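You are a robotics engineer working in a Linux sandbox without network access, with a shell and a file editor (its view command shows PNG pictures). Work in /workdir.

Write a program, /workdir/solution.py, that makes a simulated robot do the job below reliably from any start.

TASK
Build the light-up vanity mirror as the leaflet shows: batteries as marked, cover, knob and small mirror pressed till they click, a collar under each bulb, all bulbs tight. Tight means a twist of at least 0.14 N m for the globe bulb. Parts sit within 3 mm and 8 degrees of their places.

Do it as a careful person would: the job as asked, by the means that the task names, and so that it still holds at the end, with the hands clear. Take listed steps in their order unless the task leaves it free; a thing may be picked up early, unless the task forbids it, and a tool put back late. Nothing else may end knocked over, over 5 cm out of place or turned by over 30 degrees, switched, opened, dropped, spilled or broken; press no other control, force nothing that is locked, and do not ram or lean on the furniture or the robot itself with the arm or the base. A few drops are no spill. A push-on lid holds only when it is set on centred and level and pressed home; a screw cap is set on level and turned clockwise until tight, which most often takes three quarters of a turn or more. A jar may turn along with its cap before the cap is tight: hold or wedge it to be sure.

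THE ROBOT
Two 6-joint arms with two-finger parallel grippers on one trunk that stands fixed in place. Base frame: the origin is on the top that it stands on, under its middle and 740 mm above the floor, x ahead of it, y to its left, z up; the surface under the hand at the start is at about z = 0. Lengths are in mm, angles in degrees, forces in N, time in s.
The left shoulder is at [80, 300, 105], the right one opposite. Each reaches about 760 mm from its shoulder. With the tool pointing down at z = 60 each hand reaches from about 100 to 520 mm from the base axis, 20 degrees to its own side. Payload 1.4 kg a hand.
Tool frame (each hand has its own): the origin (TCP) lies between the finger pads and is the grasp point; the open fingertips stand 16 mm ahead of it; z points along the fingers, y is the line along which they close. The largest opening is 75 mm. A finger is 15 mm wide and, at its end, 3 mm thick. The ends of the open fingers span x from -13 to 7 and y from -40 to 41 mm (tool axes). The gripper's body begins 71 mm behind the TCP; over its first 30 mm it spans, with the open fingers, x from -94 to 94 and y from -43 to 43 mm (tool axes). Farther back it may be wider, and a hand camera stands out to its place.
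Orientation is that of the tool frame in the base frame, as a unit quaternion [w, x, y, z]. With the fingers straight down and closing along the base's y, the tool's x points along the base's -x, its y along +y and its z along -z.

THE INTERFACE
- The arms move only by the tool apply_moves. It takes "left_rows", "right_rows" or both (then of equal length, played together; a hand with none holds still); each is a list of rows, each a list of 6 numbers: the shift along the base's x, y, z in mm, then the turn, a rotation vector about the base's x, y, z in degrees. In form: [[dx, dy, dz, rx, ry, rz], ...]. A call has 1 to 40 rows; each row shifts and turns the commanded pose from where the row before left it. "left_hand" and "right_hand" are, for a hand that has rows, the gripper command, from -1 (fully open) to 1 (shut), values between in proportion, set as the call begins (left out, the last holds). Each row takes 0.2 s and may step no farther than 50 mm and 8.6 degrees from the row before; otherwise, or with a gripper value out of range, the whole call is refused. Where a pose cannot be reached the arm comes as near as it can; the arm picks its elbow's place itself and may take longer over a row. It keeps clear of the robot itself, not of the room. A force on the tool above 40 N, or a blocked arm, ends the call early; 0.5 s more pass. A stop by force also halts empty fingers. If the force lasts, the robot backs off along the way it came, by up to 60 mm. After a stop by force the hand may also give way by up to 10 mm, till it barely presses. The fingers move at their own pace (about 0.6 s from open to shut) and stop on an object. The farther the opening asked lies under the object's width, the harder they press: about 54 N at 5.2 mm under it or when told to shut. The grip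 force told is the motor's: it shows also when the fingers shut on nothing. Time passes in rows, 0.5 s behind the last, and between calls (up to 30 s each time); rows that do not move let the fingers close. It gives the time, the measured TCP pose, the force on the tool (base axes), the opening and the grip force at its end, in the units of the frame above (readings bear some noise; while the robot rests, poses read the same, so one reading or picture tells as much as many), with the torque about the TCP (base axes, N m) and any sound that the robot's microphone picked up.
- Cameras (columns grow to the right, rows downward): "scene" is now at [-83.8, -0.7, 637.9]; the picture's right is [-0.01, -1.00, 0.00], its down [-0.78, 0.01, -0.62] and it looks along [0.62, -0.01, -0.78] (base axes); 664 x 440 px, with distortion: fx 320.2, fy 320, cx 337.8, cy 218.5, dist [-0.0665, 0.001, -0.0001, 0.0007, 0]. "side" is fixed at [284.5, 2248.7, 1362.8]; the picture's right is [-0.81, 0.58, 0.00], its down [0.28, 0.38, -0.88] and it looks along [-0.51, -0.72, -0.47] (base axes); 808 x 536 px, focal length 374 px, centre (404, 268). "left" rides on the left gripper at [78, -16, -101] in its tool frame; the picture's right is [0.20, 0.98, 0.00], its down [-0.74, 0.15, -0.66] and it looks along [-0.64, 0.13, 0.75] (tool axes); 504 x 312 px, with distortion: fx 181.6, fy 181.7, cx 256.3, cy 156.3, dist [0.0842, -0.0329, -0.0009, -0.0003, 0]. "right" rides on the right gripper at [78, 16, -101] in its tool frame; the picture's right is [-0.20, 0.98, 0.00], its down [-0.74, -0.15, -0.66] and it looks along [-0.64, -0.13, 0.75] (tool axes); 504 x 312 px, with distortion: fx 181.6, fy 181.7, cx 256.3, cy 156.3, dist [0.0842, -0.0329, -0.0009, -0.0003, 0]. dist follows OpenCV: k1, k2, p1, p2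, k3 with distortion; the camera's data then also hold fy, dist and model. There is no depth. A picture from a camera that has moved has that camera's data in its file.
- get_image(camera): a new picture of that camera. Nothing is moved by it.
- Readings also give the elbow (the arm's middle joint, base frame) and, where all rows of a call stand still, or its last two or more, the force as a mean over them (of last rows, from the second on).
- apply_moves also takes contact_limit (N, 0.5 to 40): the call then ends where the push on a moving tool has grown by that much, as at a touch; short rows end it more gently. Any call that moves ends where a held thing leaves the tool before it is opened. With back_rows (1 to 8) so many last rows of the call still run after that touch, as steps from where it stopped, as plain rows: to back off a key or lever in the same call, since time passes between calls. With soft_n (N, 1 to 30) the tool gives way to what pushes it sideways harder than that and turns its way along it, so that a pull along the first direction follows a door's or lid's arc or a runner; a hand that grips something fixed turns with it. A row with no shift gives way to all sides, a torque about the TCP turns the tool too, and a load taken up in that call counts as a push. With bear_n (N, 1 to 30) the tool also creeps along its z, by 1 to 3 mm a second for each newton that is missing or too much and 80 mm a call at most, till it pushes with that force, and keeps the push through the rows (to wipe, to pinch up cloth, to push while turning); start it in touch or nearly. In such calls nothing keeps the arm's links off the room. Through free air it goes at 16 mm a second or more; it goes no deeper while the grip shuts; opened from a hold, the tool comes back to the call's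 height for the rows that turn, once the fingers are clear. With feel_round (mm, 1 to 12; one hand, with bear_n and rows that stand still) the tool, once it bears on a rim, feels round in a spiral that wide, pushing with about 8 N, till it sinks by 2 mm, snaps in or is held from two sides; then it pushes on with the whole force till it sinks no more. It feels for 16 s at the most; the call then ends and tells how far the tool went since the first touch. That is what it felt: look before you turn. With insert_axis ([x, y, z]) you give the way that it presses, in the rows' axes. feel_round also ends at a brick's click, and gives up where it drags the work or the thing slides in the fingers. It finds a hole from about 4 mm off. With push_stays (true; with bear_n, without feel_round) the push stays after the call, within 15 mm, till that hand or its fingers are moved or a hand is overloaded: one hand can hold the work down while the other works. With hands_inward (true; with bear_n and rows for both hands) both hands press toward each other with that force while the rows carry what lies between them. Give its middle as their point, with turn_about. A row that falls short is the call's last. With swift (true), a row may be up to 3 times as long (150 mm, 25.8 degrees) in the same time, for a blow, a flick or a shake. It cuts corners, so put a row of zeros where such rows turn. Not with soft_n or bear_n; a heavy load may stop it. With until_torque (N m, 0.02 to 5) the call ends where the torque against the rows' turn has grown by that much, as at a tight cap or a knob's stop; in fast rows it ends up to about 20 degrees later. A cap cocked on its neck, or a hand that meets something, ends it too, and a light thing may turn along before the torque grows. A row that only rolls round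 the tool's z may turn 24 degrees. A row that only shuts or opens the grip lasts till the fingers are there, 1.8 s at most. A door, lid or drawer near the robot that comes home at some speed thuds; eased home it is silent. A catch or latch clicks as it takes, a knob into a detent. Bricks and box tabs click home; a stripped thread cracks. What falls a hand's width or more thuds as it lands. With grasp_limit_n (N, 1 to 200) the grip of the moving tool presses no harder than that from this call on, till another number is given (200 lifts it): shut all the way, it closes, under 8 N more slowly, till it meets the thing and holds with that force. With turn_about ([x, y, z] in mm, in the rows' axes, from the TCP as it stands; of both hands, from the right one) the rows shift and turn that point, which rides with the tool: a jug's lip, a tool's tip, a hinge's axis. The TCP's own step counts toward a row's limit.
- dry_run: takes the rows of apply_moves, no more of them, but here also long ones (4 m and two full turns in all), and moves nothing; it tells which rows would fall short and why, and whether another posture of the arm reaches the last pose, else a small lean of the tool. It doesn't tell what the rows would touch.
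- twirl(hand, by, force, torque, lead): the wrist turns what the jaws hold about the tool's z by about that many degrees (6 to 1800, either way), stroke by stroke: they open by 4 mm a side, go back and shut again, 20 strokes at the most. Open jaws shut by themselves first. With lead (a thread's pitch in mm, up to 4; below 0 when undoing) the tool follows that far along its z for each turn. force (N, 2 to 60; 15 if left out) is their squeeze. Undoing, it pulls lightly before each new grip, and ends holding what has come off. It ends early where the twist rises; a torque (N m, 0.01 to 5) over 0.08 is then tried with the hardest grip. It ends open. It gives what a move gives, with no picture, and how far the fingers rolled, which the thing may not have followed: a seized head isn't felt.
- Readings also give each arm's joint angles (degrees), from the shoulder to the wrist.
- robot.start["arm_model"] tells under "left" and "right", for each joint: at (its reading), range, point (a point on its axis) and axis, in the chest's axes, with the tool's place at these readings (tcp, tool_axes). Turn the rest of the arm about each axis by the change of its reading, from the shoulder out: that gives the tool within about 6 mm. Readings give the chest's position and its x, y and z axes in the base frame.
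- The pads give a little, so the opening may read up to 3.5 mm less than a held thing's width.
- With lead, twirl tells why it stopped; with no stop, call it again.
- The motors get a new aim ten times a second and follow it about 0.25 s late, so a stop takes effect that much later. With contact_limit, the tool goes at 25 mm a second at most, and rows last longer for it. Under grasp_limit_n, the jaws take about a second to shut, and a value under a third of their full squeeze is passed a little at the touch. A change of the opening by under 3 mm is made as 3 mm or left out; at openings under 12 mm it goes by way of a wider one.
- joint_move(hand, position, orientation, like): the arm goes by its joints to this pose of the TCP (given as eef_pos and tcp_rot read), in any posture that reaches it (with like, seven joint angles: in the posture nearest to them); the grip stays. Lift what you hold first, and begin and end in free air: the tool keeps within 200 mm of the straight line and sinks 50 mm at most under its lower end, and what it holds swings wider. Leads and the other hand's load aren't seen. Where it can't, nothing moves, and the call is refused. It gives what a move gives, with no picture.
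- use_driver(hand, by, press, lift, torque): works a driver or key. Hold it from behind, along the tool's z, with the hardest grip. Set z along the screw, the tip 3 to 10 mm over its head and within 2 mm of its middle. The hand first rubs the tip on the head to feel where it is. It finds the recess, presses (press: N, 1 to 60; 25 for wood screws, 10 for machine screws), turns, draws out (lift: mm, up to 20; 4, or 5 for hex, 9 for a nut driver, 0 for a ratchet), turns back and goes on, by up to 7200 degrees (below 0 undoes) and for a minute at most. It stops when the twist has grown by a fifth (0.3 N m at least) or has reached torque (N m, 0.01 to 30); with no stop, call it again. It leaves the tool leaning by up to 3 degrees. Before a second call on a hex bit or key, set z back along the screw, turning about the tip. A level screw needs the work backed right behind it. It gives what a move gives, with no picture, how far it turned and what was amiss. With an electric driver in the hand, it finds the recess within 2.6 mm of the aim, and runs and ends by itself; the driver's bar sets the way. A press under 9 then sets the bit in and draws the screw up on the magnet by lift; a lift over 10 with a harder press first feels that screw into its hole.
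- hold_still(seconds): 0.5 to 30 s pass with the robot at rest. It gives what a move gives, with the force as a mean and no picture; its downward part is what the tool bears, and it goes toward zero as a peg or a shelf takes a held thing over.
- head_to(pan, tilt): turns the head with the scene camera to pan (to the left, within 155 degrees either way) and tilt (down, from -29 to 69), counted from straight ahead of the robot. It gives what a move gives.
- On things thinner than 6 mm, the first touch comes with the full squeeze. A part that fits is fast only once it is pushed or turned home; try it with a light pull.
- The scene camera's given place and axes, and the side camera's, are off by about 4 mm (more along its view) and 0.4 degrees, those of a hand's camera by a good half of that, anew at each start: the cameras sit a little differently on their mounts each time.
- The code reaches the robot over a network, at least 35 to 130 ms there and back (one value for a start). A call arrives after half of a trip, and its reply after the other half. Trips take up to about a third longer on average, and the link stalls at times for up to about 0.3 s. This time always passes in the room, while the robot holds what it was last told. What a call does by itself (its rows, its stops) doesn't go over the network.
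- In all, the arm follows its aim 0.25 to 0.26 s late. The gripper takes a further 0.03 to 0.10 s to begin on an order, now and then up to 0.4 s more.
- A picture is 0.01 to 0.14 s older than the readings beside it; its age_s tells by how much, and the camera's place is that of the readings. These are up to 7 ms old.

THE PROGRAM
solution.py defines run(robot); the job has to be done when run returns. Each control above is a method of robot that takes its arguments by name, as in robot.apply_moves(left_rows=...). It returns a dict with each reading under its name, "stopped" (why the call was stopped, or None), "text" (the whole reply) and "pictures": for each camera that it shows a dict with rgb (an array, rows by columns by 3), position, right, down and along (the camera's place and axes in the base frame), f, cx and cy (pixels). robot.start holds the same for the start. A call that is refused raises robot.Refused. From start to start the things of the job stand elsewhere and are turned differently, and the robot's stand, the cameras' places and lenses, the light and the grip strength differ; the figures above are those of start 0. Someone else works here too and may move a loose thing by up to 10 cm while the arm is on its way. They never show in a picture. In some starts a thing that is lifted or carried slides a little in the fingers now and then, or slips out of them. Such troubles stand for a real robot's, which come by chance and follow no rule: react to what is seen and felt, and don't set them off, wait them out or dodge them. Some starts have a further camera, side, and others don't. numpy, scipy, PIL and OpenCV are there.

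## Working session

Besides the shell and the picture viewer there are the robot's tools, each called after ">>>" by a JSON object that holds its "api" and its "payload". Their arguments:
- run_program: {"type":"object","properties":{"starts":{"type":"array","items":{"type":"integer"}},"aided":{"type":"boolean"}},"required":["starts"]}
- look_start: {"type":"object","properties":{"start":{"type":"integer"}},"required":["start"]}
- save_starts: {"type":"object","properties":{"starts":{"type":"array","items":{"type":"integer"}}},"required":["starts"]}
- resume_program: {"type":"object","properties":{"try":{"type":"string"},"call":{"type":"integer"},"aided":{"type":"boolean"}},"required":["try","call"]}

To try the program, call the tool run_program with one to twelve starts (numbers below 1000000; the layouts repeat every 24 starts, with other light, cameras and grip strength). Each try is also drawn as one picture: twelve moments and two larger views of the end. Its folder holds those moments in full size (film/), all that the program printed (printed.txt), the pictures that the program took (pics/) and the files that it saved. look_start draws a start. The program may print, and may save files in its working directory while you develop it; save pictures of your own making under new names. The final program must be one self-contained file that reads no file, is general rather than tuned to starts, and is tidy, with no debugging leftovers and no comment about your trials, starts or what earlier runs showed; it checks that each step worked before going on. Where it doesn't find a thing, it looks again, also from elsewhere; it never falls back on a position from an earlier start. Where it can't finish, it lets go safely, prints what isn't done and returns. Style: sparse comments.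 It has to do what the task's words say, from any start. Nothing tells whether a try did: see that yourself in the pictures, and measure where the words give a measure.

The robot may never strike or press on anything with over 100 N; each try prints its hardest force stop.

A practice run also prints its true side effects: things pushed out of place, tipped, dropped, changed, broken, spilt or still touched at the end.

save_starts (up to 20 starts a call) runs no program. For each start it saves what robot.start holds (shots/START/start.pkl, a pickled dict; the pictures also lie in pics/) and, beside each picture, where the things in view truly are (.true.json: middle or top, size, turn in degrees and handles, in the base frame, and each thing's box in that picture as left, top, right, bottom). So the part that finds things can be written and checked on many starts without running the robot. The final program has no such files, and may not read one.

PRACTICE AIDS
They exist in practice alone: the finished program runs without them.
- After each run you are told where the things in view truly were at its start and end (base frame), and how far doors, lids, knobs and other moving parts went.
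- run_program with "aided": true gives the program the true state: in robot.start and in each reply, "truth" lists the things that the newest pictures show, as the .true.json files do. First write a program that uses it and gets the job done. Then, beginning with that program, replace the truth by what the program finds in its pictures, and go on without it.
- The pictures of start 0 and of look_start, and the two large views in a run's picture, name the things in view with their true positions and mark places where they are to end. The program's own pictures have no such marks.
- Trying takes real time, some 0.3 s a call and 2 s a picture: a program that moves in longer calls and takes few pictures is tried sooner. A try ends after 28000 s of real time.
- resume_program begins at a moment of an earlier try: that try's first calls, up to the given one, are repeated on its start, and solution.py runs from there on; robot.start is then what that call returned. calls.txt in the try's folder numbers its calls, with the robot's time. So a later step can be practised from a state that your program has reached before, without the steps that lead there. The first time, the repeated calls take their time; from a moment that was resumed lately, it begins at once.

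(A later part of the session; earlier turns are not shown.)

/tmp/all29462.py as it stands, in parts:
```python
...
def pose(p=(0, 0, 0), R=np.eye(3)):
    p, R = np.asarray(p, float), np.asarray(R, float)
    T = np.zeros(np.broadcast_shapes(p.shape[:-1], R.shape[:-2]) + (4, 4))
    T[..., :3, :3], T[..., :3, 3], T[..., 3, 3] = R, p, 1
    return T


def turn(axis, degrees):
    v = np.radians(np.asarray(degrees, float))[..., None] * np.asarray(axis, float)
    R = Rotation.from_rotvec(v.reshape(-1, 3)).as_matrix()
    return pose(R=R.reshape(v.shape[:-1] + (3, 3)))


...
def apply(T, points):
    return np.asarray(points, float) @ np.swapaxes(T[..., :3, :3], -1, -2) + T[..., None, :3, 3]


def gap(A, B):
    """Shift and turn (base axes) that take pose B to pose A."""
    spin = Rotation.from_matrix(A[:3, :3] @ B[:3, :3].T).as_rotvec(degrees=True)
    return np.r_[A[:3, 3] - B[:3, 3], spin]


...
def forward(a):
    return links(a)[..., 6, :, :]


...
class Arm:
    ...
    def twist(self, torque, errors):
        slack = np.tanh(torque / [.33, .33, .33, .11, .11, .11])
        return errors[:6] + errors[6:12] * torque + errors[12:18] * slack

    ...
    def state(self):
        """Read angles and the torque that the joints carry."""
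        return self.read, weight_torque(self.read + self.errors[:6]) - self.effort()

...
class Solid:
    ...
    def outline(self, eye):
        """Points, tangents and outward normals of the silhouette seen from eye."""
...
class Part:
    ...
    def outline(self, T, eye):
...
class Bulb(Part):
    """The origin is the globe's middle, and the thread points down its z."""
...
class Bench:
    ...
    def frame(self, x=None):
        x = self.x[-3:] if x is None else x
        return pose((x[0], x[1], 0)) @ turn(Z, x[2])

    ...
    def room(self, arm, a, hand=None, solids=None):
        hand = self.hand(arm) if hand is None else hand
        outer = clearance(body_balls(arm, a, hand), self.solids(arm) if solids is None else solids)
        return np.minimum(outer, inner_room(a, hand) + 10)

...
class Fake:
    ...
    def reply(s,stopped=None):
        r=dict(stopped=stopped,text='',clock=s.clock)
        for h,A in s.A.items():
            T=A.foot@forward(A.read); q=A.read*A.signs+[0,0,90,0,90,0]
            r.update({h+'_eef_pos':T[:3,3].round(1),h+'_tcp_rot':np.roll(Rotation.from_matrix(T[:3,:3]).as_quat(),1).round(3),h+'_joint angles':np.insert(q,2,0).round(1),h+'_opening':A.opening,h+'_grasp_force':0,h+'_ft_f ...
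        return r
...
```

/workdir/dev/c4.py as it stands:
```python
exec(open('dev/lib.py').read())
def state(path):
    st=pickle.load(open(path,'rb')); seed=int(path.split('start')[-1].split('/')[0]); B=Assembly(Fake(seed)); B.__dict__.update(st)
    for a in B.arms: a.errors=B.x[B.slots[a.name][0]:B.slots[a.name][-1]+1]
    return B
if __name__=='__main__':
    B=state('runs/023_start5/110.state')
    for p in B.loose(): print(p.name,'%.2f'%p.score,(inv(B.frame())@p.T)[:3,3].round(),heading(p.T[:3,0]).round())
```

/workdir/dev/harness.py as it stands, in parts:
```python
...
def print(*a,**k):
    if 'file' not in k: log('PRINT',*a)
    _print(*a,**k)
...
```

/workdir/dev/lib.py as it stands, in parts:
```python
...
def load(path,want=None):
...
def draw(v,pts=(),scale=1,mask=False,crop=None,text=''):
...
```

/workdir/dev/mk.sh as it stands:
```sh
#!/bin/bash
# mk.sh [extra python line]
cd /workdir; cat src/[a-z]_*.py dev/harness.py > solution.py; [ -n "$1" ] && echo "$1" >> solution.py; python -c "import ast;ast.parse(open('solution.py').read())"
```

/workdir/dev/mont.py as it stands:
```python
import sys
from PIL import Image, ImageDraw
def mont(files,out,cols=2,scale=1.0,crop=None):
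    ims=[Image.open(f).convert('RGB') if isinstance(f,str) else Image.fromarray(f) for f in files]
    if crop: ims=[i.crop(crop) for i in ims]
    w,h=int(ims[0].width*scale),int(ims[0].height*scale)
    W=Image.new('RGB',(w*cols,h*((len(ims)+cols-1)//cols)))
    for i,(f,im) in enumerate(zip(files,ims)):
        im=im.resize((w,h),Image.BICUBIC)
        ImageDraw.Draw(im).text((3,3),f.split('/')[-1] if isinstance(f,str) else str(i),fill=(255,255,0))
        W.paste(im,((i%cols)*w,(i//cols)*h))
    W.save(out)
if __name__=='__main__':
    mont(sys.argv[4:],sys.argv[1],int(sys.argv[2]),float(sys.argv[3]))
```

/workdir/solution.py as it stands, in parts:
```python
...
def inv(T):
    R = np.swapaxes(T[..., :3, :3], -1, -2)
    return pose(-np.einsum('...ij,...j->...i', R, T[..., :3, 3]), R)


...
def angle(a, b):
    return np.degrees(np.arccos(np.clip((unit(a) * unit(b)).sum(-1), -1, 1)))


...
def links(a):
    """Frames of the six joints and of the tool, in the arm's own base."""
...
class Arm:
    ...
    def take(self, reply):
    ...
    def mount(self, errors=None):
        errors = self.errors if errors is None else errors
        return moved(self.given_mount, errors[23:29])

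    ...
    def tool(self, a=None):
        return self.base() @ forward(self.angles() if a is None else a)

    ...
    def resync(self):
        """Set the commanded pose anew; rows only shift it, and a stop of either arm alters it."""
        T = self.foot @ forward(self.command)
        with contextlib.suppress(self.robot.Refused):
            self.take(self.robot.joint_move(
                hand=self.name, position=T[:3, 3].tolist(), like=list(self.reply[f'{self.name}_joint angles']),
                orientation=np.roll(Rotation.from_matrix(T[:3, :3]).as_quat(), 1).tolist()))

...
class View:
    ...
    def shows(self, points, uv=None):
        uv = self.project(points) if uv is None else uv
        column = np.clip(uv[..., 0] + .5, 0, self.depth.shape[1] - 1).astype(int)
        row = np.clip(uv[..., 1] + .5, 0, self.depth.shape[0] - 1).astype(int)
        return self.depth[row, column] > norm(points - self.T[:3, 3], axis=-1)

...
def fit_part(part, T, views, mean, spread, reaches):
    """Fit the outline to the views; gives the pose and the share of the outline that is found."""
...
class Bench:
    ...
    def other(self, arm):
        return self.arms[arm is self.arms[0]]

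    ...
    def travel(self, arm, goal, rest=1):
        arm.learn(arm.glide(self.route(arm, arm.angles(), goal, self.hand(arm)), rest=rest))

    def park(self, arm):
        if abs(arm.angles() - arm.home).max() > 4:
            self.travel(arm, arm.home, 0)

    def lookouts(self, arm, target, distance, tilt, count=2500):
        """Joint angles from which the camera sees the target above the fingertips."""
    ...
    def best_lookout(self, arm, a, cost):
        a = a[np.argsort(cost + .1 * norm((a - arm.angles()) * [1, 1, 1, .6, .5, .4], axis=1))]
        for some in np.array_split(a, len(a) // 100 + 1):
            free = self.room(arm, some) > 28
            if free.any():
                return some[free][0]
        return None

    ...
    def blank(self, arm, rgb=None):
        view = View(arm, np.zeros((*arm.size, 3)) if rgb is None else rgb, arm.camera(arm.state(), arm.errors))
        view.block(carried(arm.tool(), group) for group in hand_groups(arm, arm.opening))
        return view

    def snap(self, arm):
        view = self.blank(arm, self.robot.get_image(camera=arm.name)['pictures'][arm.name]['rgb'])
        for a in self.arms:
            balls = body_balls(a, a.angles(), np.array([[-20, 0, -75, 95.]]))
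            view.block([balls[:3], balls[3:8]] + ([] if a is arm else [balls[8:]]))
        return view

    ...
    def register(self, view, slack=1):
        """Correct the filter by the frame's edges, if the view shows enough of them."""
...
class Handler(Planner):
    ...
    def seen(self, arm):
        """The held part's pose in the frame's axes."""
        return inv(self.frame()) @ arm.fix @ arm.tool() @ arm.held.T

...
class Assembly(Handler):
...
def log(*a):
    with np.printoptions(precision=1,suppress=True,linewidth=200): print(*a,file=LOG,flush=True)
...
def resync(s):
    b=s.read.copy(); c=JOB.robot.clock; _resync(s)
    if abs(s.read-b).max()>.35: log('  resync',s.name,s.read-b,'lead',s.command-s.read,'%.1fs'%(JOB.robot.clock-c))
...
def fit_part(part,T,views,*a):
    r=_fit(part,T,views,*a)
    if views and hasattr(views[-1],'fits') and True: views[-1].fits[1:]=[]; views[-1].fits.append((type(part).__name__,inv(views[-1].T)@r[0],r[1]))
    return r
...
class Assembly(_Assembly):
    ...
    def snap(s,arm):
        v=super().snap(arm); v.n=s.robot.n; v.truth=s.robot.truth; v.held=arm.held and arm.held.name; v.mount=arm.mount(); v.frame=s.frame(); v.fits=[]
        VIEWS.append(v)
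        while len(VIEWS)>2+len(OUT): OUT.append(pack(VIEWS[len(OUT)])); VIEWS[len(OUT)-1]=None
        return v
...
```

```bash
cd /workdir && cat > dev/b9.py <<'EOF'
exec(open('dev/lib.py').read())
idx=[1123,842,1039,922]
D,B,V=load('30/23',lambda d:d['n'] in idx)
G=[pose(c)@turn(Z,h)@turn(Y,74)@pose(13*Z) for c,h in (((85,385.5,25),-15),((181,272.5,25),-110),((-163,356.5,17),107))]
ims=[]
for n in idx:
    v=V[n]; pts=[]
    for g in G: pts.append((Bulb(g).outline(v.frame@g,v.T[:3,3])[0],(0,255,0)))
    rect=lambda x0,x1,y0,y1,z:np.vstack([np.linspace(a,b,60) for a,b in zip([(x0,y0,z),(x1,y0,z),(x1,y1,z),(x0,y1,z)],[(x1,y0,z),(x1,y1,z),(x0,y1,z),(x0,y0,z)])])
    pts.append((apply(v.frame,rect(-145,355,-440,440,8)),(255,0,0))); pts.append((apply(v.frame,rect(-121,101,222,258,29)),(0,0,255)))
    ims.append(draw(v,pts,1.4,text=str(n))); print(n,v.state[0],v.state[1],B.arms[0].twist(v.state[1],B.arms[0].errors))
print(B.x[:29]); print(np.sqrt(np.diag(B.P))[:29])
mont(ims,'v/a.png',2,1)
EOF
python dev/b9.py
```

```text
1123 [ 57.52  48.92 -35.02  19.57  -4.89  68.26] [ 0.39 11.65  7.26  1.42  0.04 -0.06] [ 0.28  1.32  0.45  2.77 -1.94 -9.31]
842 [ 55.06  56.37 -52.41  36.49   3.98  52.99] [ 0.3  12.96  7.06  1.14 -0.09 -0.07] [ 0.26  1.39  0.44  2.71 -2.11 -9.32]
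1039 [ 53.81  65.48 -70.7   46.21   8.41  50.2 ] [ 0.31 13.59  5.44  1.22 -0.11 -0.08] [ 0.26  1.43  0.39  2.73 -2.13 -9.33]
922 [ 58.13  54.   -55.55  55.84  -7.67 -44.19] [ 0.56 12.37  5.24  0.97  0.15 -0.03] [ 0.3   1.36  0.39  2.68 -1.84 -9.28]
[ 0.14  0.58  0.08  2.36 -1.99 -9.25  0.05  0.06  0.03  0.2   0.24  0.21  0.15  0.1   0.14  0.12  0.14  0.09 -0.65  5.36 -0.87  0.02 -1.39  1.22  0.9  -2.07  0.03 -0.1  -0.2 ]
[0.66 0.1  0.11 0.09 0.06 0.16 0.02 0.   0.01 0.03 0.04 0.05 0.01 0.03 0.04 0.02 0.02 0.02 6.34 2.23 0.34 0.03 0.03 0.08 0.31 0.18 0.02 0.02 0.15]
```

View /workdir/v/a.png

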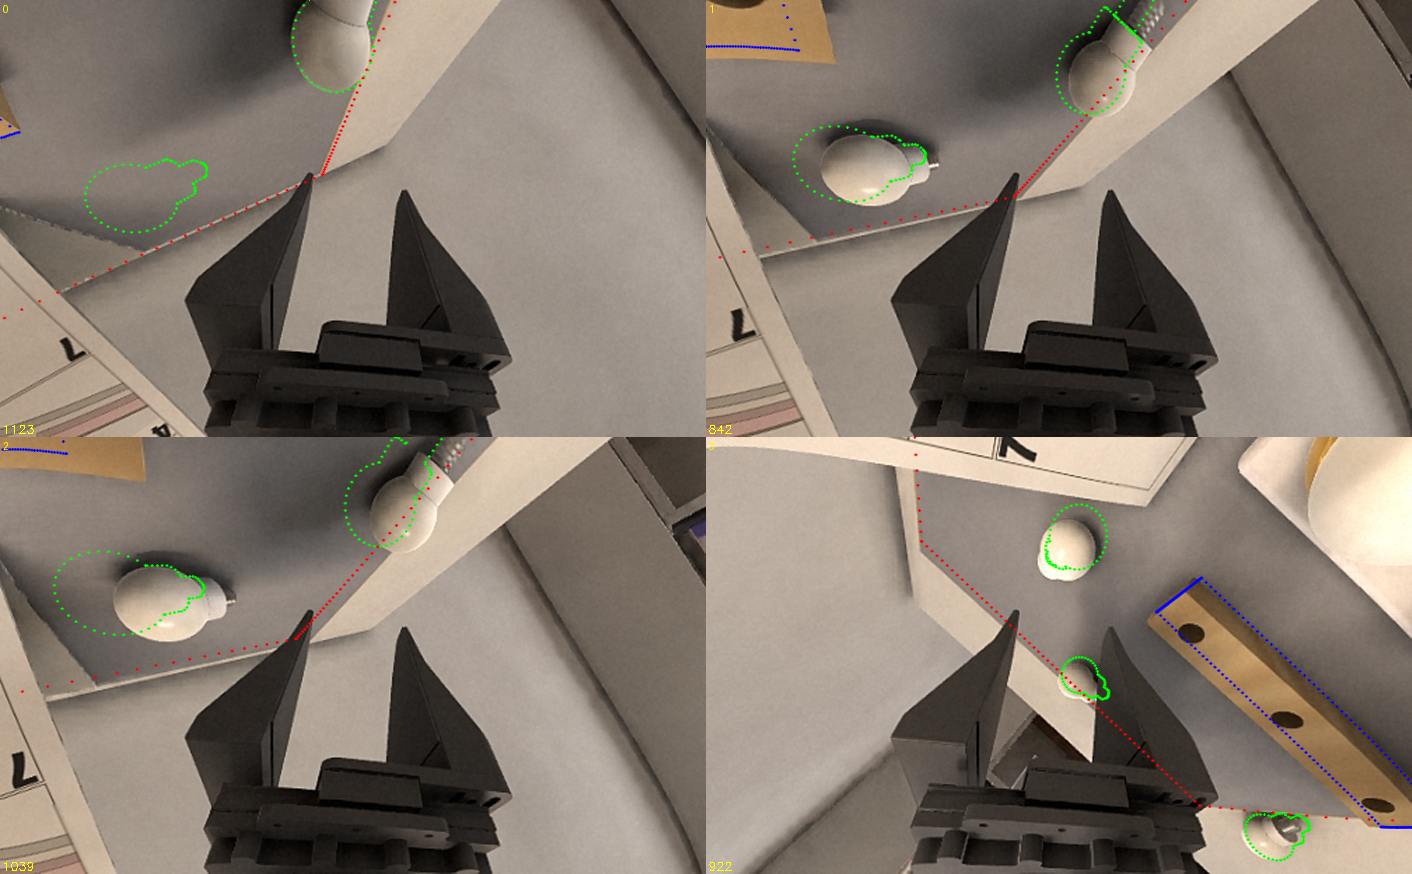

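```bash
cd /workdir && cat > dev/b10.py <<'EOF'
exec(open('dev/lib.py').read())
import json
for path in ('30/23','28/9'):
  D,B,V=load(path,lambda d:d['state'][0][2]<-40)
  for n,v in V.items():
    j=json.load(open(v.file[:-4]+'.json')); a=v.arm
    C=a.foot@forward(v.state[0])@a.given_mount
    E=pose(j['position'],np.c_[j['right'],j['down'],j['along']]); R=turn(Z,-v.state[0][0])[:3,:3]; g=gap(E,C)
    print(path,n,v.state[0],R@g[:3],R@g[3:])
print(j)
EOF
python dev/b10.py | head -70
```

```text
30/23 39 [ 53.82  34.25 -46.62  44.72  29.69 100.48] [-0.07  0.99 -1.21] [-0.06 -0.07  0.02]
30/23 43 [ 55.09  59.6  -47.29  12.99  54.49  97.99] [ 0.33  1.31 -1.26] [-0.04 -0.03  0.03]
30/23 64 [ 93.95  48.21 -55.75  42.66 -24.68 -71.22] [-0.33  1.16 -0.7 ] [ 0.08 -0.09 -0.01]
30/23 68 [  68.57   45.37  -47.59   49.12   25.61 -106.09] [-0.65  0.72  0.13] [ 0.01 -0.09  0.01]
30/23 195 [ 69.37  61.75 -62.13  49.09  19.03  -5.78] [-0.13 -0.09  0.04] [0.02 0.   0.  ]
30/23 197 [ 70.49  64.58 -65.78  51.26  16.55  -7.04] [-0.25  0.48  0.01] [-0.02 -0.   -0.03]
30/23 202 [ 71.35  63.56 -65.69  51.15  14.35  -8.2 ] [-0.23  0.12  0.04] [-0.01 -0.09 -0.01]
30/23 218 [ 65.88  58.45 -62.95  56.48  21.6  -15.86] [-0.36 -0.07  0.1 ] [ 0.09 -0.02  0.02]
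30/23 230 [ 63.85  57.07 -61.53  70.59  16.59 -21.57] [-0.26  0.01  0.06] [0.03 0.07 0.01]
30/23 232 [ 64.81  50.18 -46.97  60.65  14.9  -22.21] [-0.21  1.03 -0.01] [-0.01  0.04  0.07]
30/23 237 [ 65.2   54.6  -55.66  67.03  13.64 -21.85] [-0.03  0.35  0.59] [ 0.08 -0.07 -0.01]
30/23 364 [  51.55   45.67  -43.08   84.53    3.99 -104.04] [-0.29  0.37  0.1 ] [ 0.06 -0.05 -0.04]
30/23 445 [ 64.52  59.66 -62.02  57.68   1.3   14.26] [-1.07 -0.08 -1.57] [ 0.07  0.37 -0.02]
30/23 447 [ 66.    63.72 -65.8   58.19  -1.01  14.57] [-0.35  0.05 -0.12] [ 0.05 -0.01 -0.  ]
30/23 467 [ 64.95  58.9  -62.67  59.14   0.2   15.08] [-0.43 -0.    0.13] [ 0.04 -0.02 -0.04]
30/23 469 [ 65.98  64.34 -67.97  59.01  -0.89  14.53] [-0.38  0.18  0.33] [ 0.02 -0.02 -0.03]
30/23 474 [ 66.31  65.85 -69.19  59.14  -0.94  14.49] [-0.25 -0.05 -0.06] [ 0.06 -0.06  0.03]
30/23 501 [  66.31   54.26  -41.88   31.95  -12.4  -107.96] [-0.84  0.91 -0.25] [ 0.09 -0.02  0.04]
30/23 527 [ 59.14  62.26 -62.59  54.74   3.38   8.78] [-0.5   0.19  0.2 ] [0.05 0.02 0.01]
30/23 536 [ 62.48  59.71 -67.05  54.96  -8.27  23.82] [-0.3   0.32  0.03] [ 0.02 -0.01 -0.03]
30/23 538 [ 62.09  53.51 -44.55  39.74  -9.26  24.57] [-0.69  0.22 -0.21] [0.06 0.05 0.01]
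30/23 607 [ 43.1   48.26 -56.49  84.31  27.02 -60.81] [-0.23  0.04  0.04] [0.03 0.01 0.02]
30/23 610 [ 51.48  48.59 -48.35  80.06 -21.36  83.27] [-0.39 -0.07  0.08] [ 0.02  0.02 -0.04]
30/23 615 [ 50.9   46.52 -44.27  77.93 -22.17  82.82] [-0.51  0.38  0.08] [0.02 0.01 0.01]
30/23 620 [ 50.82  48.82 -48.58  80.44 -21.99  82.27] [-0.31  0.17  0.37] [ 0.11 -0.01 -0.03]
30/23 625 [ 50.75  46.79 -44.39  77.92 -21.82  82.88] [-0.38  0.43  0.24] [ 0.06 -0.01 -0.01]
30/23 630 [ 50.65  45.84 -42.34  76.64 -20.99  82.56] [-0.34  0.52  0.13] [ 0.02 -0.    0.  ]
30/23 635 [ 50.64  45.43 -41.58  76.11 -20.89  82.56] [-0.46  0.25  0.08] [0.07 0.03 0.01]
30/23 640 [ 50.86  47.96 -46.27  78.56 -21.67  82.65] [-0.36  0.27  0.24] [-0.    0.02 -0.02]
30/23 645 [ 50.65  46.37 -42.63  76.59 -21.26  82.97] [-0.48  0.46  0.21] [0.04 0.02 0.02]
30/23 669 [-32.59  56.   -43.8   85.29  34.07  57.49] [-0.28 -0.56  0.12] [0.   0.05 0.04]
30/23 760 [ 52.57  36.82 -40.19  84.89  19.93 -67.64] [-0.19  0.56  0.18] [-0.01  0.02 -0.06]
30/23 814 [  62.39   61.93  -62.75   65.26  -16.29 -108.65] [-0.64  1.11  0.37] [-0.   -0.03  0.04]
30/23 830 [  69.47   41.92  -48.37   62.13    0.66 -110.32] [-0.75  0.55  0.07] [ 0.06 -0.04  0.03]
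30/23 832 [ 56.16  51.16 -53.71  50.81   4.38 -90.88] [-0.59  0.68  0.1 ] [0.01 0.02 0.07]
30/23 838 [ 65.6   60.34 -55.68  53.65 -46.09 -93.05] [-0.36  1.05 -0.38] [ 0.03 -0.    0.01]
30/23 842 [ 55.06  56.37 -52.41  36.49   3.98  52.99] [-0.63  0.16 -0.22] [0.04 0.02 0.04]
30/23 876 [  83.86   51.51  -64.78   60.81  -15.   -104.87] [-0.52  1.32 -0.22] [ 0.04 -0.03 -0.01]
30/23 884 [ 57.31  45.89 -44.27  33.72  -1.97 -71.33] [-0.76  0.29 -0.14] [ 0.06 -0.04  0.01]
30/23 894 [ 51.42  50.16 -46.71  38.29   9.29 -17.24] [-0.85  0.43  0.37] [ 0.06  0.01 -0.02]
30/23 906 [  70.47   43.93  -40.66   47.55  -31.83 -108.87] [-0.47  1.15 -0.53] [ 0.03 -0.01  0.02]
30/23 908 [ 82.75  56.87 -56.9   80.92 -48.99 -69.34] [ 0.02  1.07 -0.43] [ 0.06 -0.07  0.  ]
30/23 912 [ 56.86  47.67 -42.44  53.77 -11.01 -79.61] [-0.19  0.55 -0.12] [ 0.04 -0.05  0.04]
30/23 922 [ 58.13  54.   -55.55  55.84  -7.67 -44.19] [-0.79  0.66  0.03] [ 0.02  0.01 -0.05]
30/23 932 [ 88.52  58.95 -62.98  57.95  -0.62 -11.95] [-0.23  0.47  0.15] [ 0.08 -0.04 -0.03]
30/23 934 [ 87.49  56.38 -51.23  48.99  -1.49 -10.91] [-0.47  0.22  0.09] [ 0.05 -0.02 -0.06]
30/23 939 [ 87.21  60.85 -61.04  55.18  -2.62  -9.68] [-0.43  0.47  0.13] [ 0.03  0.02 -0.04]
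30/23 1024 [ 54.1   61.17 -61.68  40.44   8.44  48.74] [-0.75 -0.25 -0.14] [ 0.01  0.01 -0.01]
30/23 1031 [  77.83   61.7   -45.     17.21  -45.85 -101.52] [-0.3   1.35 -0.74] [ 0.07 -0.05 -0.01]
30/23 1033 [  88.33   57.07  -53.03   37.47  -44.07 -109.1 ] [-0.45  1.18 -0.65] [ 0.06 -0.08 -0.03]
30/23 1039 [ 53.81  65.48 -70.7   46.21   8.41  50.2 ] [-0.57 -0.29 -0.38] [-0.    0.04  0.01]
30/23 1048 [ 51.13  47.61 -42.6   35.91   8.5  -15.99] [-0.65  0.26  0.  ] [-0.    0.02  0.01]
30/23 1141 [  61.59   56.53  -43.65   37.35   12.53 -100.37] [-0.64  0.33  0.05] [ 0.02 -0.02  0.01]
30/23 1152 [ 62.39  66.81 -64.21  47.19  13.27 -99.82] [-0.79  0.33 -0.08] [ 0.12 -0.02  0.  ]
28/9 30 [  55.61   33.64  -60.75   82.8    15.39 -108.01] [ 0.48 -3.02 -0.56] [-0.03  0.08  0.01]
28/9 74 [ 68.59  50.32 -50.99  77.4    6.08 -19.09] [-1.71 -1.71 -0.76] [-0.03  0.08  0.03]
28/9 76 [ 69.1   56.81 -59.91  82.89   3.97 -18.01] [-1.71 -1.53 -0.33] [0.03 0.06 0.05]
28/9 85 [ 68.77  48.42 -40.95  69.15   5.14 -18.34] [-1.86 -1.43 -0.56] [0.02 0.11 0.05]
28/9 106 [ 73.32  51.27 -51.41  64.51  -1.68 -15.9 ] [-1.39 -1.38 -0.82] [-0.03  0.04  0.  ]
28/9 108 [ 73.06  51.21 -47.09  60.87  -2.2  -14.87] [-1.69 -1.61 -0.81] [0.02 0.06 0.04]
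28/9 114 [ 73.38  49.21 -40.4   54.99  -2.2  -15.08] [-1.54 -1.43 -0.85] [0.   0.08 0.07]
28/9 230 [ 58.14  54.53 -57.17  80.42   1.19   0.25] [-1.33 -0.87 -0.46] [-0.02  0.04  0.07]
28/9 232 [ 57.22  56.34 -57.7   78.98   2.5   -0.52] [-1.14 -1.09 -0.58] [-0.05  0.06 -0.03]
28/9 238 [ 57.85  53.81 -49.34  73.56   2.1    0.05] [-1.56 -1.09 -0.26] [0.   0.09 0.07]
28/9 305 [ 48.22  43.77 -43.81  86.72   1.87   3.92] [-0.27 -0.25 -0.16] [ 0.06 -0.01 -0.05]
28/9 307 [ 53.3   51.52 -43.03  85.35  -8.74   7.84] [-0.   -0.1  -0.04] [ 0.05 -0.01 -0.08]
28/9 312 [ 52.49  50.81 -43.1   85.71  -9.28   7.3 ] [-0.24  0.18  0.27] [0.03 0.05 0.02]
28/9 349 [-65.44  51.67 -53.96  83.96  -2.99  10.54] [-0.26  0.02 -0.31] [ 0.06 -0.14 -0.1 ]
{'position': [215.7, -33.8, 181.3], 'right': [0.903, 0.4262, -0.0545], 'down': [0.3151, -0.5707, 0.7582], 'along': [0.2921, -0.7018, -0.6497], 'f': 181.6, 'cx': 256.3, 'cy': 156.3, 'fy': 181.7, 'dist': [0.0842, -0.0329, -0.0009, -0.0003, 0], 'model': 'radial', 'age_s': 0.047}
```

```bash
cd /workdir && cat > dev/probe1.py <<'EOF'

def _probe(s,seat):
    arm=s.arms[0]; mid=apply(s.frame(),[(-30,0,30)])[0]
    a,T=s.lookouts(arm,mid,(220,520),68,90000)
    s.park(s.other(arm))
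    for lo,hi,a2 in ((-25,-20,40),(-36,-32,45),(-46,-42,48),(-56,-52,50),(-66,-61,52),(-66,-61,20),(-56,-52,20),(-66,-58,55)):
        m=(a[:,2]>lo)&(a[:,2]<hi)&((a[:,1]>a2) if a2>20 else (a[:,1]<35))
        b=s.best_lookout(arm,a[m],angle(T[m][:,:3,3]-mid,Z)) if m.any() else None
        if b is None: log('none',lo); continue
        try: s.travel(arm,b)
        except Trouble as e: log(e); continue
        for k in range(2):
            x,P=s.x.copy(),s.P.copy(); v=s.snap(arm); C=v.T.copy(); ok=s.register(v,25); L=v.local; s.x[:],s.P=x,P
            raw=(np.array(arm.reply['left_joint angles'])[[0,1,3,4,5,6]]-[0,0,90,0,90,0])*arm.signs; R=turn(Z,-raw[0])[:3,:3]
            g=gap(s.frame()@L,C) if ok else np.zeros(6)
            log(v.n,'raw',raw,'read',arm.read-raw,'cmd',arm.command-raw,'eef',R@(np.array(arm.reply['left_eef_pos'])-(arm.foot@forward(raw))[:3,3]),'err',R@g[:3],R@g[3:],v.quality[:2],arm.reply['left_elbow'],(arm.foot@links(raw)[2])[:3,3])
            if k==0: arm.take(s.robot.hold_still(seconds=2))
    raise RuntimeError('end')
Assembly.fill=_probe
EOF
dev/mk.sh; cat dev/probe1.py >> solution.py
```

```text
(no output)
```

>>> {"api": "resume_program", "payload": {"try": "030_start23", "call": 72, "aided": true}}

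```text
start 23: the program ran to its end; ended at 178 s after 0 calls; force stops 0; side effects: none; picture: runs/031_start23/film.png
truly, at the start (base frame, mm): bulb collar middle [461.0, 849.0, 17.0], turned -84.0 degrees; bulb collar middle [493.0, 253.0, 17.0], turned -11.0 degrees; globe bulb middle [472.0, 788.0, 25.0], turned 50.0 degrees; globe bulb middle [492.0, 193.0, 25.0], turned 89.0 degrees; globe bulb middle [425.0, 170.0, 25.0], turned -166.0 degrees; globe bulb middle [408.0, 252.0, 25.0], turned 73.0 degrees; battery cover middle [250.0, 926.0, 18.0], turned -89.0 degrees; magnifying mirror middle [424.0, 88.0, 15.0], turned -70.0 degrees; pink pyjama shorts middle [326.0, -84.0, 34.0], its own corners (two of the hem, then the upper outer ends) [[336.0, -38.0, 1.0], [207.0, -47.0, 1.0], [208.0, -151.0, 5.0], [356.0, -177.0, 2.0]], the middle of its top edge [250.0, -104.0, 1.0], 18% lying open; craft board middle [400.0, 520.0, 15.0], turned -90.0 degrees; leaflet middle [544.0, 520.0, 141.0], turned -90.0 degrees; mirror frame middle [295.0, 520.0, 29.0], turned -90.0 degrees; wash case middle [245.0, -40.0, -94.0], turned -90.0 degrees
truly, at the end (base frame, mm): bulb collar middle [58.0, 744.0, 9.0], turned -106.0 degrees; globe bulb middle [132.0, 876.0, 17.0], turned -73.0 degrees; battery cover middle [250.0, 926.0, 18.0], turned -89.0 degrees; mirror frame middle [295.0, 520.0, 29.0], turned -90.0 degrees; folded shorts middle [293.0, 812.0, -121.0], turned -91.0 degrees; pink pyjama shorts middle [326.0, -84.0, 34.0], its own corners (two of the hem, then the upper outer ends) [[336.0, -38.0, 1.0], [207.0, -47.0, 1.0], [208.0, -151.0, 5.0], [356.0, -177.0, 2.0]], the middle of its top edge [250.0, -104.0, 1.0], 18%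 lying open; craft board middle [400.0, 520.0, 15.0], turned -90.0 degrees
Traceback (most recent call last):
  File "solution.py", line 2123, in run
    try: _run(Spy(robot))
         ~~~~^^^^^^^^^^^^
  File "solution.py", line 1983, in run
    job.fill(seat)
    ~~~~~~~~^^^^^^
  File "solution.py", line 2145, in _probe
    raise RuntimeError('end')
RuntimeError: end
```

```bash
cd /workdir && head -30 runs/031_start23/log.txt | cut -c1-200; cat > dev/b11.py <<'EOF'
exec(open('dev/c4.py').read().split("if __name__")[0])
s=state('runs/030_start23/72.state'); arm=s.arms[0]; mid=apply(s.frame(),[(-30,0,30)])[0]
a,T=s.lookouts(arm,mid,(220,520),68,90000); print(len(a),np.histogram(a[:,2],range(-70,0,10))[0]); m=a[:,2]<-50; print(np.histogram(a[m,1],range(0,90,10))[0], s.room(arm,a[m]).max())
EOF
python dev/b11.py
```

```text
RESUME /workdir/runs/030_start23/72.state
none -25
none -36
none -46
none -56
none -66
none -66
none -56
none -66
Traceback (most recent call last):
  File "solution.py", line 2123, in run
    try: _run(Spy(robot))
         ~~~~^^^^^^^^^^^^
  File "solution.py", line 1983, in run
    job.fill(seat)
    ~~~~~~~~^^^^^^
  File "solution.py", line 2145, in _probe
    raise RuntimeError('end')
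RuntimeError: end

END call 72 clock 0 real 0 cpu 1 MB 158
7901 [ 0  0  0  0  2 74]Traceback (most recent call last):
  File "/workdir/dev/b11.py", line 3, in <module>
    a,T=s.lookouts(arm,mid,(220,520),68,90000); print(len(a),np.histogram(a[:,2],range(-70,0,10))[0]); m=a[:,2]<-50; print(np.histogram(a[m,1],range(0,90,10))[0], s.room(arm,a[m]).max())
                                                                                                                                                                   ~~~~~~~~~~~~~~~~~~~~^^
    return umr_maximum(a, axis, None, out, keepdims, initial, where)
ValueError: zero-size array to reduction operation maximum which has no identity
```

```bash
cd /workdir && python - <<'EOF'
s=open('dev/probe1.py').read()
s=s.replace("    a,T=s.lookouts(arm,mid,(220,520),68,90000)\n","""    a=s.random.uniform([0,10,-68,-20,-80,-110],[110,66,-20,84,80,110],(60000,6)); T=arm.tool(a)@arm.mount(); bl=s.blank(arm)
    p=apply(inv(T)@s.frame(),PROBES[::3]); seen=bl.shows(apply(bl.T,p.reshape(-1,3)).reshape(p.shape)).mean(1)
    k=(seen>.6)&(angle(T[:,:3,3]-mid,Z)<62); a,T,seen=a[k],T[k],seen[k]; log(len(a))
""").replace("angle(T[m][:,:3,3]-mid,Z))","angle(T[m][:,:3,3]-mid,Z)-100*seen[m])")
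open('dev/probe1.py','w').write(s)
EOF
cat > dev/b11.py <<'EOF'
exec(open('dev/c4.py').read().split("if __name__")[0])
s=state('runs/030_start23/72.state'); arm=s.arms[0]; mid=apply(s.frame(),[(-30,0,30)])[0]
a=s.random.uniform([0,10,-68,-20,-80,-110],[110,66,-20,84,80,110],(60000,6)); T=arm.tool(a)@arm.mount(); bl=s.blank(arm)
p=apply(inv(T)@s.frame(),PROBES[::3]); seen=bl.shows(apply(bl.T,p.reshape(-1,3)).reshape(p.shape)).mean(1)
k=(seen>.6)&(angle(T[:,:3,3]-mid,Z)<62); a,T,seen=a[k],T[k],seen[k]; r=s.room(arm,a)>28; print(len(a),r.sum())
print(np.histogram2d(a[r,2],a[r,1],[range(-70,-19,10),range(10,71,10)])[0])
EOF
python dev/b11.py; dev/mk.sh; cat dev/probe1.py >> solution.py
```

```text
288 256
[[ 8.  4.  7.  1.  2.  0.]
 [ 7.  8.  5.  2.  3.  1.]
 [15. 13.  5.  5.  5.  0.]
 [30. 22. 13.  3.  5.  0.]
 [42. 24. 19.  7.  0.  0.]]
```

```bash
cd /workdir && sed -i 's/(60000,6)/(150000,6)/' dev/probe1.py; dev/mk.sh; cat dev/probe1.py >> solution.py
```

```text
(no output)
```

>>> {"api": "resume_program", "payload": {"try": "030_start23", "call": 72, "aided": true}}

```text
start 23: the program ran to its end; ended at 223 s after 32 calls; force stops 0; side effects: none; picture: runs/032_start23/film.png
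truly, at the start (base frame, mm): bulb collar middle [461.0, 849.0, 17.0], turned -84.0 degrees; bulb collar middle [493.0, 253.0, 17.0], turned -11.0 degrees; globe bulb middle [472.0, 788.0, 25.0], turned 50.0 degrees; globe bulb middle [492.0, 193.0, 25.0], turned 89.0 degrees; globe bulb middle [425.0, 170.0, 25.0], turned -166.0 degrees; globe bulb middle [408.0, 252.0, 25.0], turned 73.0 degrees; battery cover middle [250.0, 926.0, 18.0], turned -89.0 degrees; magnifying mirror middle [424.0, 88.0, 15.0], turned -70.0 degrees; pink pyjama shorts middle [326.0, -84.0, 34.0], its own corners (two of the hem, then the upper outer ends) [[336.0, -38.0, 1.0], [207.0, -47.0, 1.0], [208.0, -151.0, 5.0], [356.0, -177.0, 2.0]], the middle of its top edge [250.0, -104.0, 1.0], 18% lying open; craft board middle [400.0, 520.0, 15.0], turned -90.0 degrees; leaflet middle [544.0, 520.0, 141.0], turned -90.0 degrees; mirror frame middle [295.0, 520.0, 29.0], turned -90.0 degrees; wash case middle [245.0, -40.0, -94.0], turned -90.0 degrees
truly, at the end (base frame, mm): bulb collar middle [461.0, 849.0, 17.0], turned -84.0 degrees; bulb collar middle [316.0, 835.0, 17.0], turned -179.0 degrees; bulb collar middle [493.0, 253.0, 17.0], turned -11.0 degrees; globe bulb middle [380.0, 905.0, 25.0], turned 165.0 degrees; globe bulb middle [472.0, 788.0, 25.0], turned 50.0 degrees; globe bulb middle [492.0, 193.0, 25.0], turned 89.0 degrees; globe bulb middle [425.0, 170.0, 25.0], turned -166.0 degrees; globe bulb middle [408.0, 252.0, 25.0], turned 73.0 degrees; battery cover middle [250.0, 926.0, 18.0], turned -89.0 degrees; folded shorts middle [293.0, 812.0, -121.0], turned -91.0 degrees; mirror frame middle [295.0, 520.0, 29.0], turned -90.0 degrees; pink pyjama shorts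 middle [326.0, -84.0, 34.0], its own corners (two of the hem, then the upper outer ends) [[336.0, -38.0, 1.0], [207.0, -47.0, 1.0], [208.0, -151.0, 5.0], [356.0, -177.0, 2.0]], the middle of its top edge [250.0, -104.0, 1.0], 18% lying open; craft board middle [400.0, 520.0, 15.0], turned -90.0 degrees
Traceback (most recent call last):
  File "solution.py", line 2123, in run
    try: _run(Spy(robot))
         ~~~~^^^^^^^^^^^^
  File "solution.py", line 1983, in run
    job.fill(seat)
    ~~~~~~~~^^^^^^
  File "solution.py", line 2147, in _probe
    raise RuntimeError('end')
RuntimeError: end
```

```bash
cd /workdir && grep -v '^  ' runs/032_start23/log.txt | sed -E 's/ +/ /g; s/\[ /[/g' | cut -c1-260
```

```text
RESUME /workdir/runs/030_start23/72.state
711
74 raw [106.9 46.4 -19.7 72.9 -66.2 -69.5] read [0. 0. -0. 0. -0. -0.] cmd [0.3 1.1 -0.8 0.8 -0.3 0.4] eef [0.1 0. 0. ] err [-7. 2.5 -1.4] [-0.9 -0.8 0.4] (np.int64(125), np.int64(222)) [-2.0, 502.0, 287.0] [-1.4 502.2 287.1]
76 raw [106.9 46.4 -19.7 72.9 -66.2 -69.6] read [0. -0. -0. -0. 0. 0.] cmd [0.3 1.1 -0.8 0.8 -0.3 0.5] eef [0. 0.1 -0. ] err [-1.5 0.2 0.6] [-0.2 -0.2 -0.1] (np.int64(165), np.int64(235)) [-2.0, 502.0, 287.0] [-1.4 502.2 287.1]
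78 raw [100.3 49.3 -34.1 78.4 -72.9 -83.1] read [-0. -0.1 0. 0. -0. 0. ] cmd [-0.3 0.7 -0.6 0.6 -0.5 -0.4] eef [-0.2 -0.1 0.4] err [-0.4 1. -1.1] [-0.4 0.1 -0. ] (np.int64(186), np.int64(244)) [20.9, 517.0, 277.0] [20.6 516.7 277.2]
80 raw [100.3 49.3 -34.2 78.4 -72.9 -83.1] read [-0. -0. 0. 0. -0. 0.] cmd [-0.3 0.7 -0.5 0.6 -0.5 -0.4] eef [-0.3 -0.3 0. ] err [-0.5 1. -1.1] [-0.4 0.1 -0. ] (np.int64(187), np.int64(244)) [20.9, 517.0, 277.0] [20.6 516.7 277.2]
82 raw [96.3 51.9 -42.7 73.6 -56.3 -98.4] read [-0. -0. 0. 0. -0. -0.] cmd [-0.3 0.9 -1.1 0.9 0.7 -0.7] eef [-0.2 -0.3 0.3] err [-0.9 2.2 0.7] [-0.5 -0.1 0.2] (np.int64(187), np.int64(244)) [35.0, 525.9, 268.0] [35. 526.5 267.9]
84 raw [96.2 51.9 -42.8 73.6 -56.3 -98.4] read [0. -0. 0. 0. 0. -0.] cmd [-0.2 0.9 -1. 0.9 0.7 -0.7] eef [-0. 0.4 -0.1] err [-0.8 2.3 0.5] [-0.5 -0.1 0.2] (np.int64(184), np.int64(244)) [35.0, 525.9, 268.0] [35.4 526.5 267.9]
86 raw [85.5 47.9 -53.2 75.6 -45.1 -101. ] read [-0. 0. 0. 0. -0. 0.] cmd [-0.3 0. -0.7 0.7 0.4 0. ] eef [-0.2 -0.2 -0.4] err [-3.1 1.4 0.4] [-0.3 -0.4 -0.1] (np.int64(242), np.int64(260)) [76.9, 515.0, 281.8] [76.9 515.3 282. ]
88 raw [85.5 47.9 -53.2 75.6 -45.1 -101. ] read [-0. 0. 0. 0. -0. 0.1] cmd [-0.3 0. -0.7 0.7 0.4 0. ] eef [-0.2 -0.4 -0.2] err [-3. 1.4 0.3] [-0.3 -0.3 -0. ] (np.int64(240), np.int64(260)) [76.9, 515.0, 281.8] [76.9 515.3 282. ]
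90 raw [92.2 59.7 -61. 75.5 -64.5 -94.1] read [0. -0. 0. 0.1 -0.1 0. ] cmd [0.4 1.8 -2.7 1.7 -0.3 0.4] eef [-0.2 0.4 0.2] err [-4.1 1.3 -1.1] [-0.4 -0.2 -0.1] (np.int64(190), np.int64(222)) [49.9, 548.1, 237.8] [50.5 547.9 238.2]
92 raw [92.3 59.7 -61. 75.5 -64.5 -94.1] read [-0. -0. 0. 0.1 -0.1 0. ] cmd [0.3 1.8 -2.7 1.7 -0.3 0.4] eef [-0.4 -0.3 0.2] err [-8.3 4. 0.5] [-0.8 -0.9 0.1] (np.int64(137), np.int64(219)) [49.9, 548.1, 237.8] [50. 547.8 238.2]
94 raw [85. 13.1 -60. 77.6 -58.5 -94.4] read [-0. 0. -0. -0. 0. -0.1] cmd [-0. 0.3 -1.8 1. 0. 0.4] eef [-0.1 -0.3 0.1] err [-0.4 6.6 -1.1] [-0.7 -0.3 -0. ] (np.int64(204), np.int64(261)) [66.9, 379.0, 362.0] [67. 379.6 362.1]
96 raw [84.9 13.1 -60. 77.6 -58.5 -94.4] read [0. 0. -0. 0. -0. -0.1] cmd [0.1 0.3 -1.8 1. 0. 0.4] eef [0.1 0.3 0.1] err [-0.5 7.3 -1.5] [-0.7 -0.3 0. ] (np.int64(202), np.int64(261)) [66.9, 379.0, 362.0] [67.1 379.6 362.1]
98 raw [95.4 25.1 -50.8 77.5 -59.5 -93.8] read [0. 0. -0. -0.1 -0. -0. ] cmd [0.4 1.1 -1.3 0.9 -0.4 0.3] eef [0.3 0.1 0.1] err [1.1 2.9 -0.3] [-0.4 -0. -0. ] (np.int64(207), np.int64(244)) [47.9, 432.0, 343.9] [47.6 431.5 344.1]
100 raw [95.4 25.2 -50.8 77.5 -59.5 -93.8] read [0. -0. -0.1 -0.1 -0. -0. ] cmd [0.4 1. -1.3 0.9 -0.4 0.3] eef [-0.1 0.2 0.7] err [1. 3.2 -0.8] [-0.5 -0. -0. ] (np.int64(212), np.int64(244)) [47.9, 432.0, 343.9] [47.5 431.9 343.9]
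102 raw [91.9 59.7 -60.6 74.1 -64. -95. ] read [0. -0. 0. 0.1 -0. 0. ] cmd [-0.1 1.8 -3.1 2. -0.8 0.6] eef [-0.2 0. -0. ] err [-4.4 1.6 -1.3] [-0.4 -0.2 -0.1] (np.int64(182), np.int64(218)) [52.1, 547.8, 237.9] [51.8 547.9 238.2]
104 raw [91.9 60.1 -61.7 74.5 -64.2 -95.1] read [0. -0.1 -0. 0. -0. -0. ] cmd [-0.1 1.4 -2. 1.6 -0.6 0.7] eef [-0.1 0.2 0.5] err [-5. 0.7 -1.2] [-0.3 -0.3 -0.3] (np.int64(187), np.int64(220)) [52.1, 548.9, 237.1] [51.7 548.8 236.6]
Traceback (most recent call last):
RuntimeError: end

END call 104 clock 223.2 real 38 cpu 3 MB 1104
```

```bash
cd /workdir && cat > dev/probe1.py <<'EOF'

def _probe(s,seat):
    arm=s.arms[0]; s.park(s.other(arm))
    G=s.frame()@pose((85,385.5,25))@turn(Z,-15)@turn(Y,74)@pose(13*Z)
    tw=np.array([.3,1.35,.45,2.7,-2,-9.3])
    for b in ([57.5,45,-35,19.6,-4.9,68.3],[55.1,53.4,-52.4,36.5,4,53],[53.8,58,-61,41,8.4,50.2],[53.8,62.5,-69,46.2,8.4,50.2],[55.1,53.4,-52.4,36.5,4,53],[57.5,45,-35,19.6,-4.9,68.3],[60,52,-60,80,0,50],[60,52,-60,60,0,50],[60,40,-35,65,0,50]):
        try: s.travel(arm,np.array(b)+tw)
        except Trouble as e: log(e); continue
        for k in range(2):
            v=s.snap(arm); p=Bulb(G)
            S,sh=max((fit_part(p,pose((0,dy,dz))@G,[v],G,(20,20,20,4,4,4),(6,4,3,2,2)) for dz in (-6,0,6) for dy in (0,8,16)),key=lambda f:f[1])
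            raw=(np.array(arm.reply['left_joint angles'])[[0,1,3,4,5,6]]-[0,0,90,0,90,0])*arm.signs; R=turn(Z,-raw[0])[:3,:3]
            log(v.n,'raw',raw,'cmd',arm.command-raw,'err',-R@gap(S,G)[:3],'%.2f'%sh,arm.reply['left_ft_force'],[k for k in arm.reply if 'allow' in k])
            if k==0:
                arm.take(s.robot.hold_still(seconds=1.5)); arm.resync()
    log(arm.reply['text'])
    raise RuntimeError('end')
Assembly.fill=_probe
EOF
dev/mk.sh; cat dev/probe1.py >> solution.py
```

```text
(no output)
```

>>> {"api": "resume_program", "payload": {"try": "030_start23", "call": 72, "aided": true}}

```text
start 23: the program ran to its end; ended at 230 s after 45 calls; force stops 0; side effects: none; picture: runs/033_start23/film.png
truly, at the start (base frame, mm): bulb collar middle [461.0, 849.0, 17.0], turned -84.0 degrees; bulb collar middle [493.0, 253.0, 17.0], turned -11.0 degrees; globe bulb middle [472.0, 788.0, 25.0], turned 50.0 degrees; globe bulb middle [492.0, 193.0, 25.0], turned 89.0 degrees; globe bulb middle [425.0, 170.0, 25.0], turned -166.0 degrees; globe bulb middle [408.0, 252.0, 25.0], turned 73.0 degrees; battery cover middle [250.0, 926.0, 18.0], turned -89.0 degrees; magnifying mirror middle [424.0, 88.0, 15.0], turned -70.0 degrees; pink pyjama shorts middle [326.0, -84.0, 34.0], its own corners (two of the hem, then the upper outer ends) [[336.0, -38.0, 1.0], [207.0, -47.0, 1.0], [208.0, -151.0, 5.0], [356.0, -177.0, 2.0]], the middle of its top edge [250.0, -104.0, 1.0], 18% lying open; craft board middle [400.0, 520.0, 15.0], turned -90.0 degrees; leaflet middle [544.0, 520.0, 141.0], turned -90.0 degrees; mirror frame middle [295.0, 520.0, 29.0], turned -90.0 degrees; wash case middle [245.0, -40.0, -94.0], turned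 -90.0 degrees
truly, at the end (base frame, mm): bulb collar middle [461.0, 849.0, 17.0], turned -84.0 degrees; bulb collar middle [316.0, 835.0, 17.0], turned -179.0 degrees; globe bulb middle [132.0, 876.0, 17.0], turned -73.0 degrees; globe bulb middle [380.0, 905.0, 25.0], turned 165.0 degrees; globe bulb middle [472.0, 788.0, 25.0], turned 50.0 degrees; battery cover middle [250.0, 926.0, 18.0], turned -89.0 degrees; mirror frame middle [295.0, 520.0, 29.0], turned -90.0 degrees; folded shorts middle [293.0, 812.0, -121.0], turned -91.0 degrees; craft board middle [400.0, 520.0, 15.0], turned -90.0 degrees; leaflet middle [544.0, 520.0, 141.0], turned -90.0 degrees; pink pyjama shorts middle [326.0, -84.0, 34.0], its own corners (two of the hem, then the upper outer ends) [[336.0, -38.0, 1.0], [207.0, -47.0, 1.0], [208.0, -151.0, 5.0], [356.0, -177.0, 2.0]], the middle of its top edge [250.0, -104.0, 1.0], 18% lying open
Traceback (most recent call last):
  File "solution.py", line 2123, in run
    try: _run(Spy(robot))
         ~~~~^^^^^^^^^^^^
  File "solution.py", line 1983, in run
    job.fill(seat)
    ~~~~~~~~^^^^^^
  File "solution.py", line 2144, in _probe
    raise RuntimeError('end')
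RuntimeError: end
```

```bash
cd /workdir && grep -v '^  File' runs/033_start23/log.txt | sed -E 's/ +/ /g; s/\[ /[/g' | cut -c1-220 | head -60
```

```text
RESUME /workdir/runs/030_start23/72.state
74 raw [57.7 45.2 -34.8 19. -5. 68.5] cmd [-0.3 0.7 -0.2 -0.4 0.4 0.4] err [1.5 -1.6 -1.1] 0.31 [-2.9, -3.9, -2.3] ["left joints allow a turn about the tool's z of"]
77 raw [57.7 45.2 -34.9 19. -5. 68.5] cmd [-0.3 0.7 -0.1 -0.4 0.4 0.4] err [-0.6 -0.5 0.4] 0.34 [-2.9, -4.6, -0.7] []
79 raw [55.2 53.4 -51.7 36.2 3.8 53.1] cmd [-0.3 0.8 -0.5 0.5 0.6 -0.5] err [-5.8 -6.3 -3.1] 0.62 [3.1, 5.4, 3.6] ["left joints allow a turn about the tool's z of"]
82 raw [55.2 53.4 -51.7 36.2 3.8 53.1] cmd [-0.3 0.8 -0.5 0.5 0.6 -0.5] err [-5.5 -6.3 -2.6] 0.64 [-0.2, 0.2, 0.4] []
84 raw [53.9 57. -58.4 39.7 8.1 50.3] cmd [-0.3 1.8 -2.4 1.5 0.7 -0.5] err [-7.5 -8.6 -3.6] 0.65 [-2.3, -2.2, -1.1] ["left joints allow a turn about the tool's z of"]
87 raw [53.9 57. -58.4 39.7 8.1 50.3] cmd [-0.3 1.8 -2.4 1.5 0.7 -0.5] err [-7.7 -8.7 -3.5] 0.65 [-3.0, -2.4, -0.5] []
89 raw [54. 61.8 -67.2 45.3 8.2 49.9] cmd [-0.4 1.6 -1.6 1.1 0.6 -0.1] err [-10.5 -11.3 -4.4] 0.72 [-2.7, -3.7, -0.3] ["left joints allow a turn about the tool's z of"]
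92 raw [54. 61.9 -67.2 45.3 8.2 49.9] cmd [-0.4 1.5 -1.6 1.1 0.6 -0.1] err [-10.2 -11.1 -4.7] 0.72 [-2.4, -2.6, 0.5] []
94 raw [55.5 52.9 -50.6 35.4 3.8 53.1] cmd [0.3 -0.7 -0.6 0.1 -0.4 0.4] err [-5.9 -5.7 -1.4] 0.67 [0.9, -1.0, -1.0] ["left joints allow a turn about the tool's z of"]
97 raw [55.5 52.9 -50.6 35.4 3.8 53.1] cmd [0.3 -0.7 -0.6 0.1 -0.4 0.4] err [-5.7 -6. -1.8] 0.67 [0.8, 1.3, -0.9] []
99 raw [58. 45.1 -34.1 19.1 -4.9 68.4] cmd [0.2 -1.3 0.3 -0.5 -0.6 0.4] err [-2.3 0. 0.7] 0.43 [2.4, 4.4, 1.2] ["left joints allow a turn about the tool's z of"]
102 raw [58. 45.1 -34. 19.1 -4.9 68.4] cmd [0.2 -1.3 0.2 -0.5 -0.6 0.4] err [-1. -0.7 -0.3] 0.43 [2.8, 4.8, 0.5] []
104 raw [60.3 52.3 -58.6 79.6 0.1 50. ] cmd [0.3 0.5 -1.1 0.7 0.2 -0.4] err [-7.3 -7.2 -3.5] 0.70 [-0.7, -2.3, -1.8] ["left joints allow a turn about the tool's z of"]
107 raw [60.3 52.3 -58.7 79.6 0.1 50. ] cmd [0.3 0.5 -1. 0.7 0.2 -0.4] err [-9.9 -6.8 -2.3] 0.64 [-1.1, -1.8, -1.5] []
109 raw [60.2 51.6 -59.8 59.4 -0.4 50. ] cmd [-0. -0.4 0.1 -0.3 0.1 -0. ] err [-17.9 -5.9 2.7] 0.76 [-1.1, -1.5, -2.6] ["left joints allow a turn about the tool's z of"]
112 raw [60.2 51.6 -59.9 59.4 -0.4 50. ] cmd [-0. -0.4 0.2 -0.3 0.1 -0. ] err [-6.9 -8.7 -4.4] 0.79 [-1.1, -2.5, -0.8] []
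114 raw [59.7 40.4 -34.7 65.2 0.4 49.9] cmd [0.4 -1.4 0.8 0.1 -0.2 0.1] err [0.9 -1. -1.1] 0.58 [2.7, 3.8, 1.1] ["left joints allow a turn about the tool's z of"]
117 raw [59.8 40.4 -34.6 65.2 0.4 49.9] cmd [0.3 -1.4 0.7 0.1 -0.2 0.1] err [3.1 -1.5 -2. ] 0.58 [2.1, 3.9, 0.3] []
clock: 229.4
left_eef_pos: [277.9, 742.9, 105.2]
left_tcp_rot: [0.093, -0.086, 0.982, 0.137]
left_ft_force: [2.1, 3.9, 0.3]
left_wrist_torque: [0.05, 0.0, -0.01]
left_opening: 4.0
left_grasp_force: 0.0
left_joint angles: [-59.8, 40.4, 0.0, 55.4, 65.2, 90.4, -49.9]
left_elbow: [156.1, 465.0, 306.1]
right_eef_pos: [285.1, -407.1, 287.7]
right_tcp_rot: [0.366, 0.179, 0.91, -0.082]
right_ft_force: [1.2, 0.8, 0.1]
right_wrist_torque: [0.01, -0.01, 0.02]
right_opening: 4.6
right_grasp_force: 0.2
right_joint angles: [-25.9, -24.9, 0.0, 93.1, 67.8, 88.6, -3.0]
right_elbow: [-22.0, -260.0, 343.8]
chest position: [0.0, 0.1, 105.0]
chest axes: [[1.0, 0.0, 0.0], [0.0, 1.0, 0.0], [0.0, 0.0, 1.0]]
Traceback (most recent call last):
RuntimeError: end

END call 117 clock 229.4 real 46 cpu 3 MB 105
```

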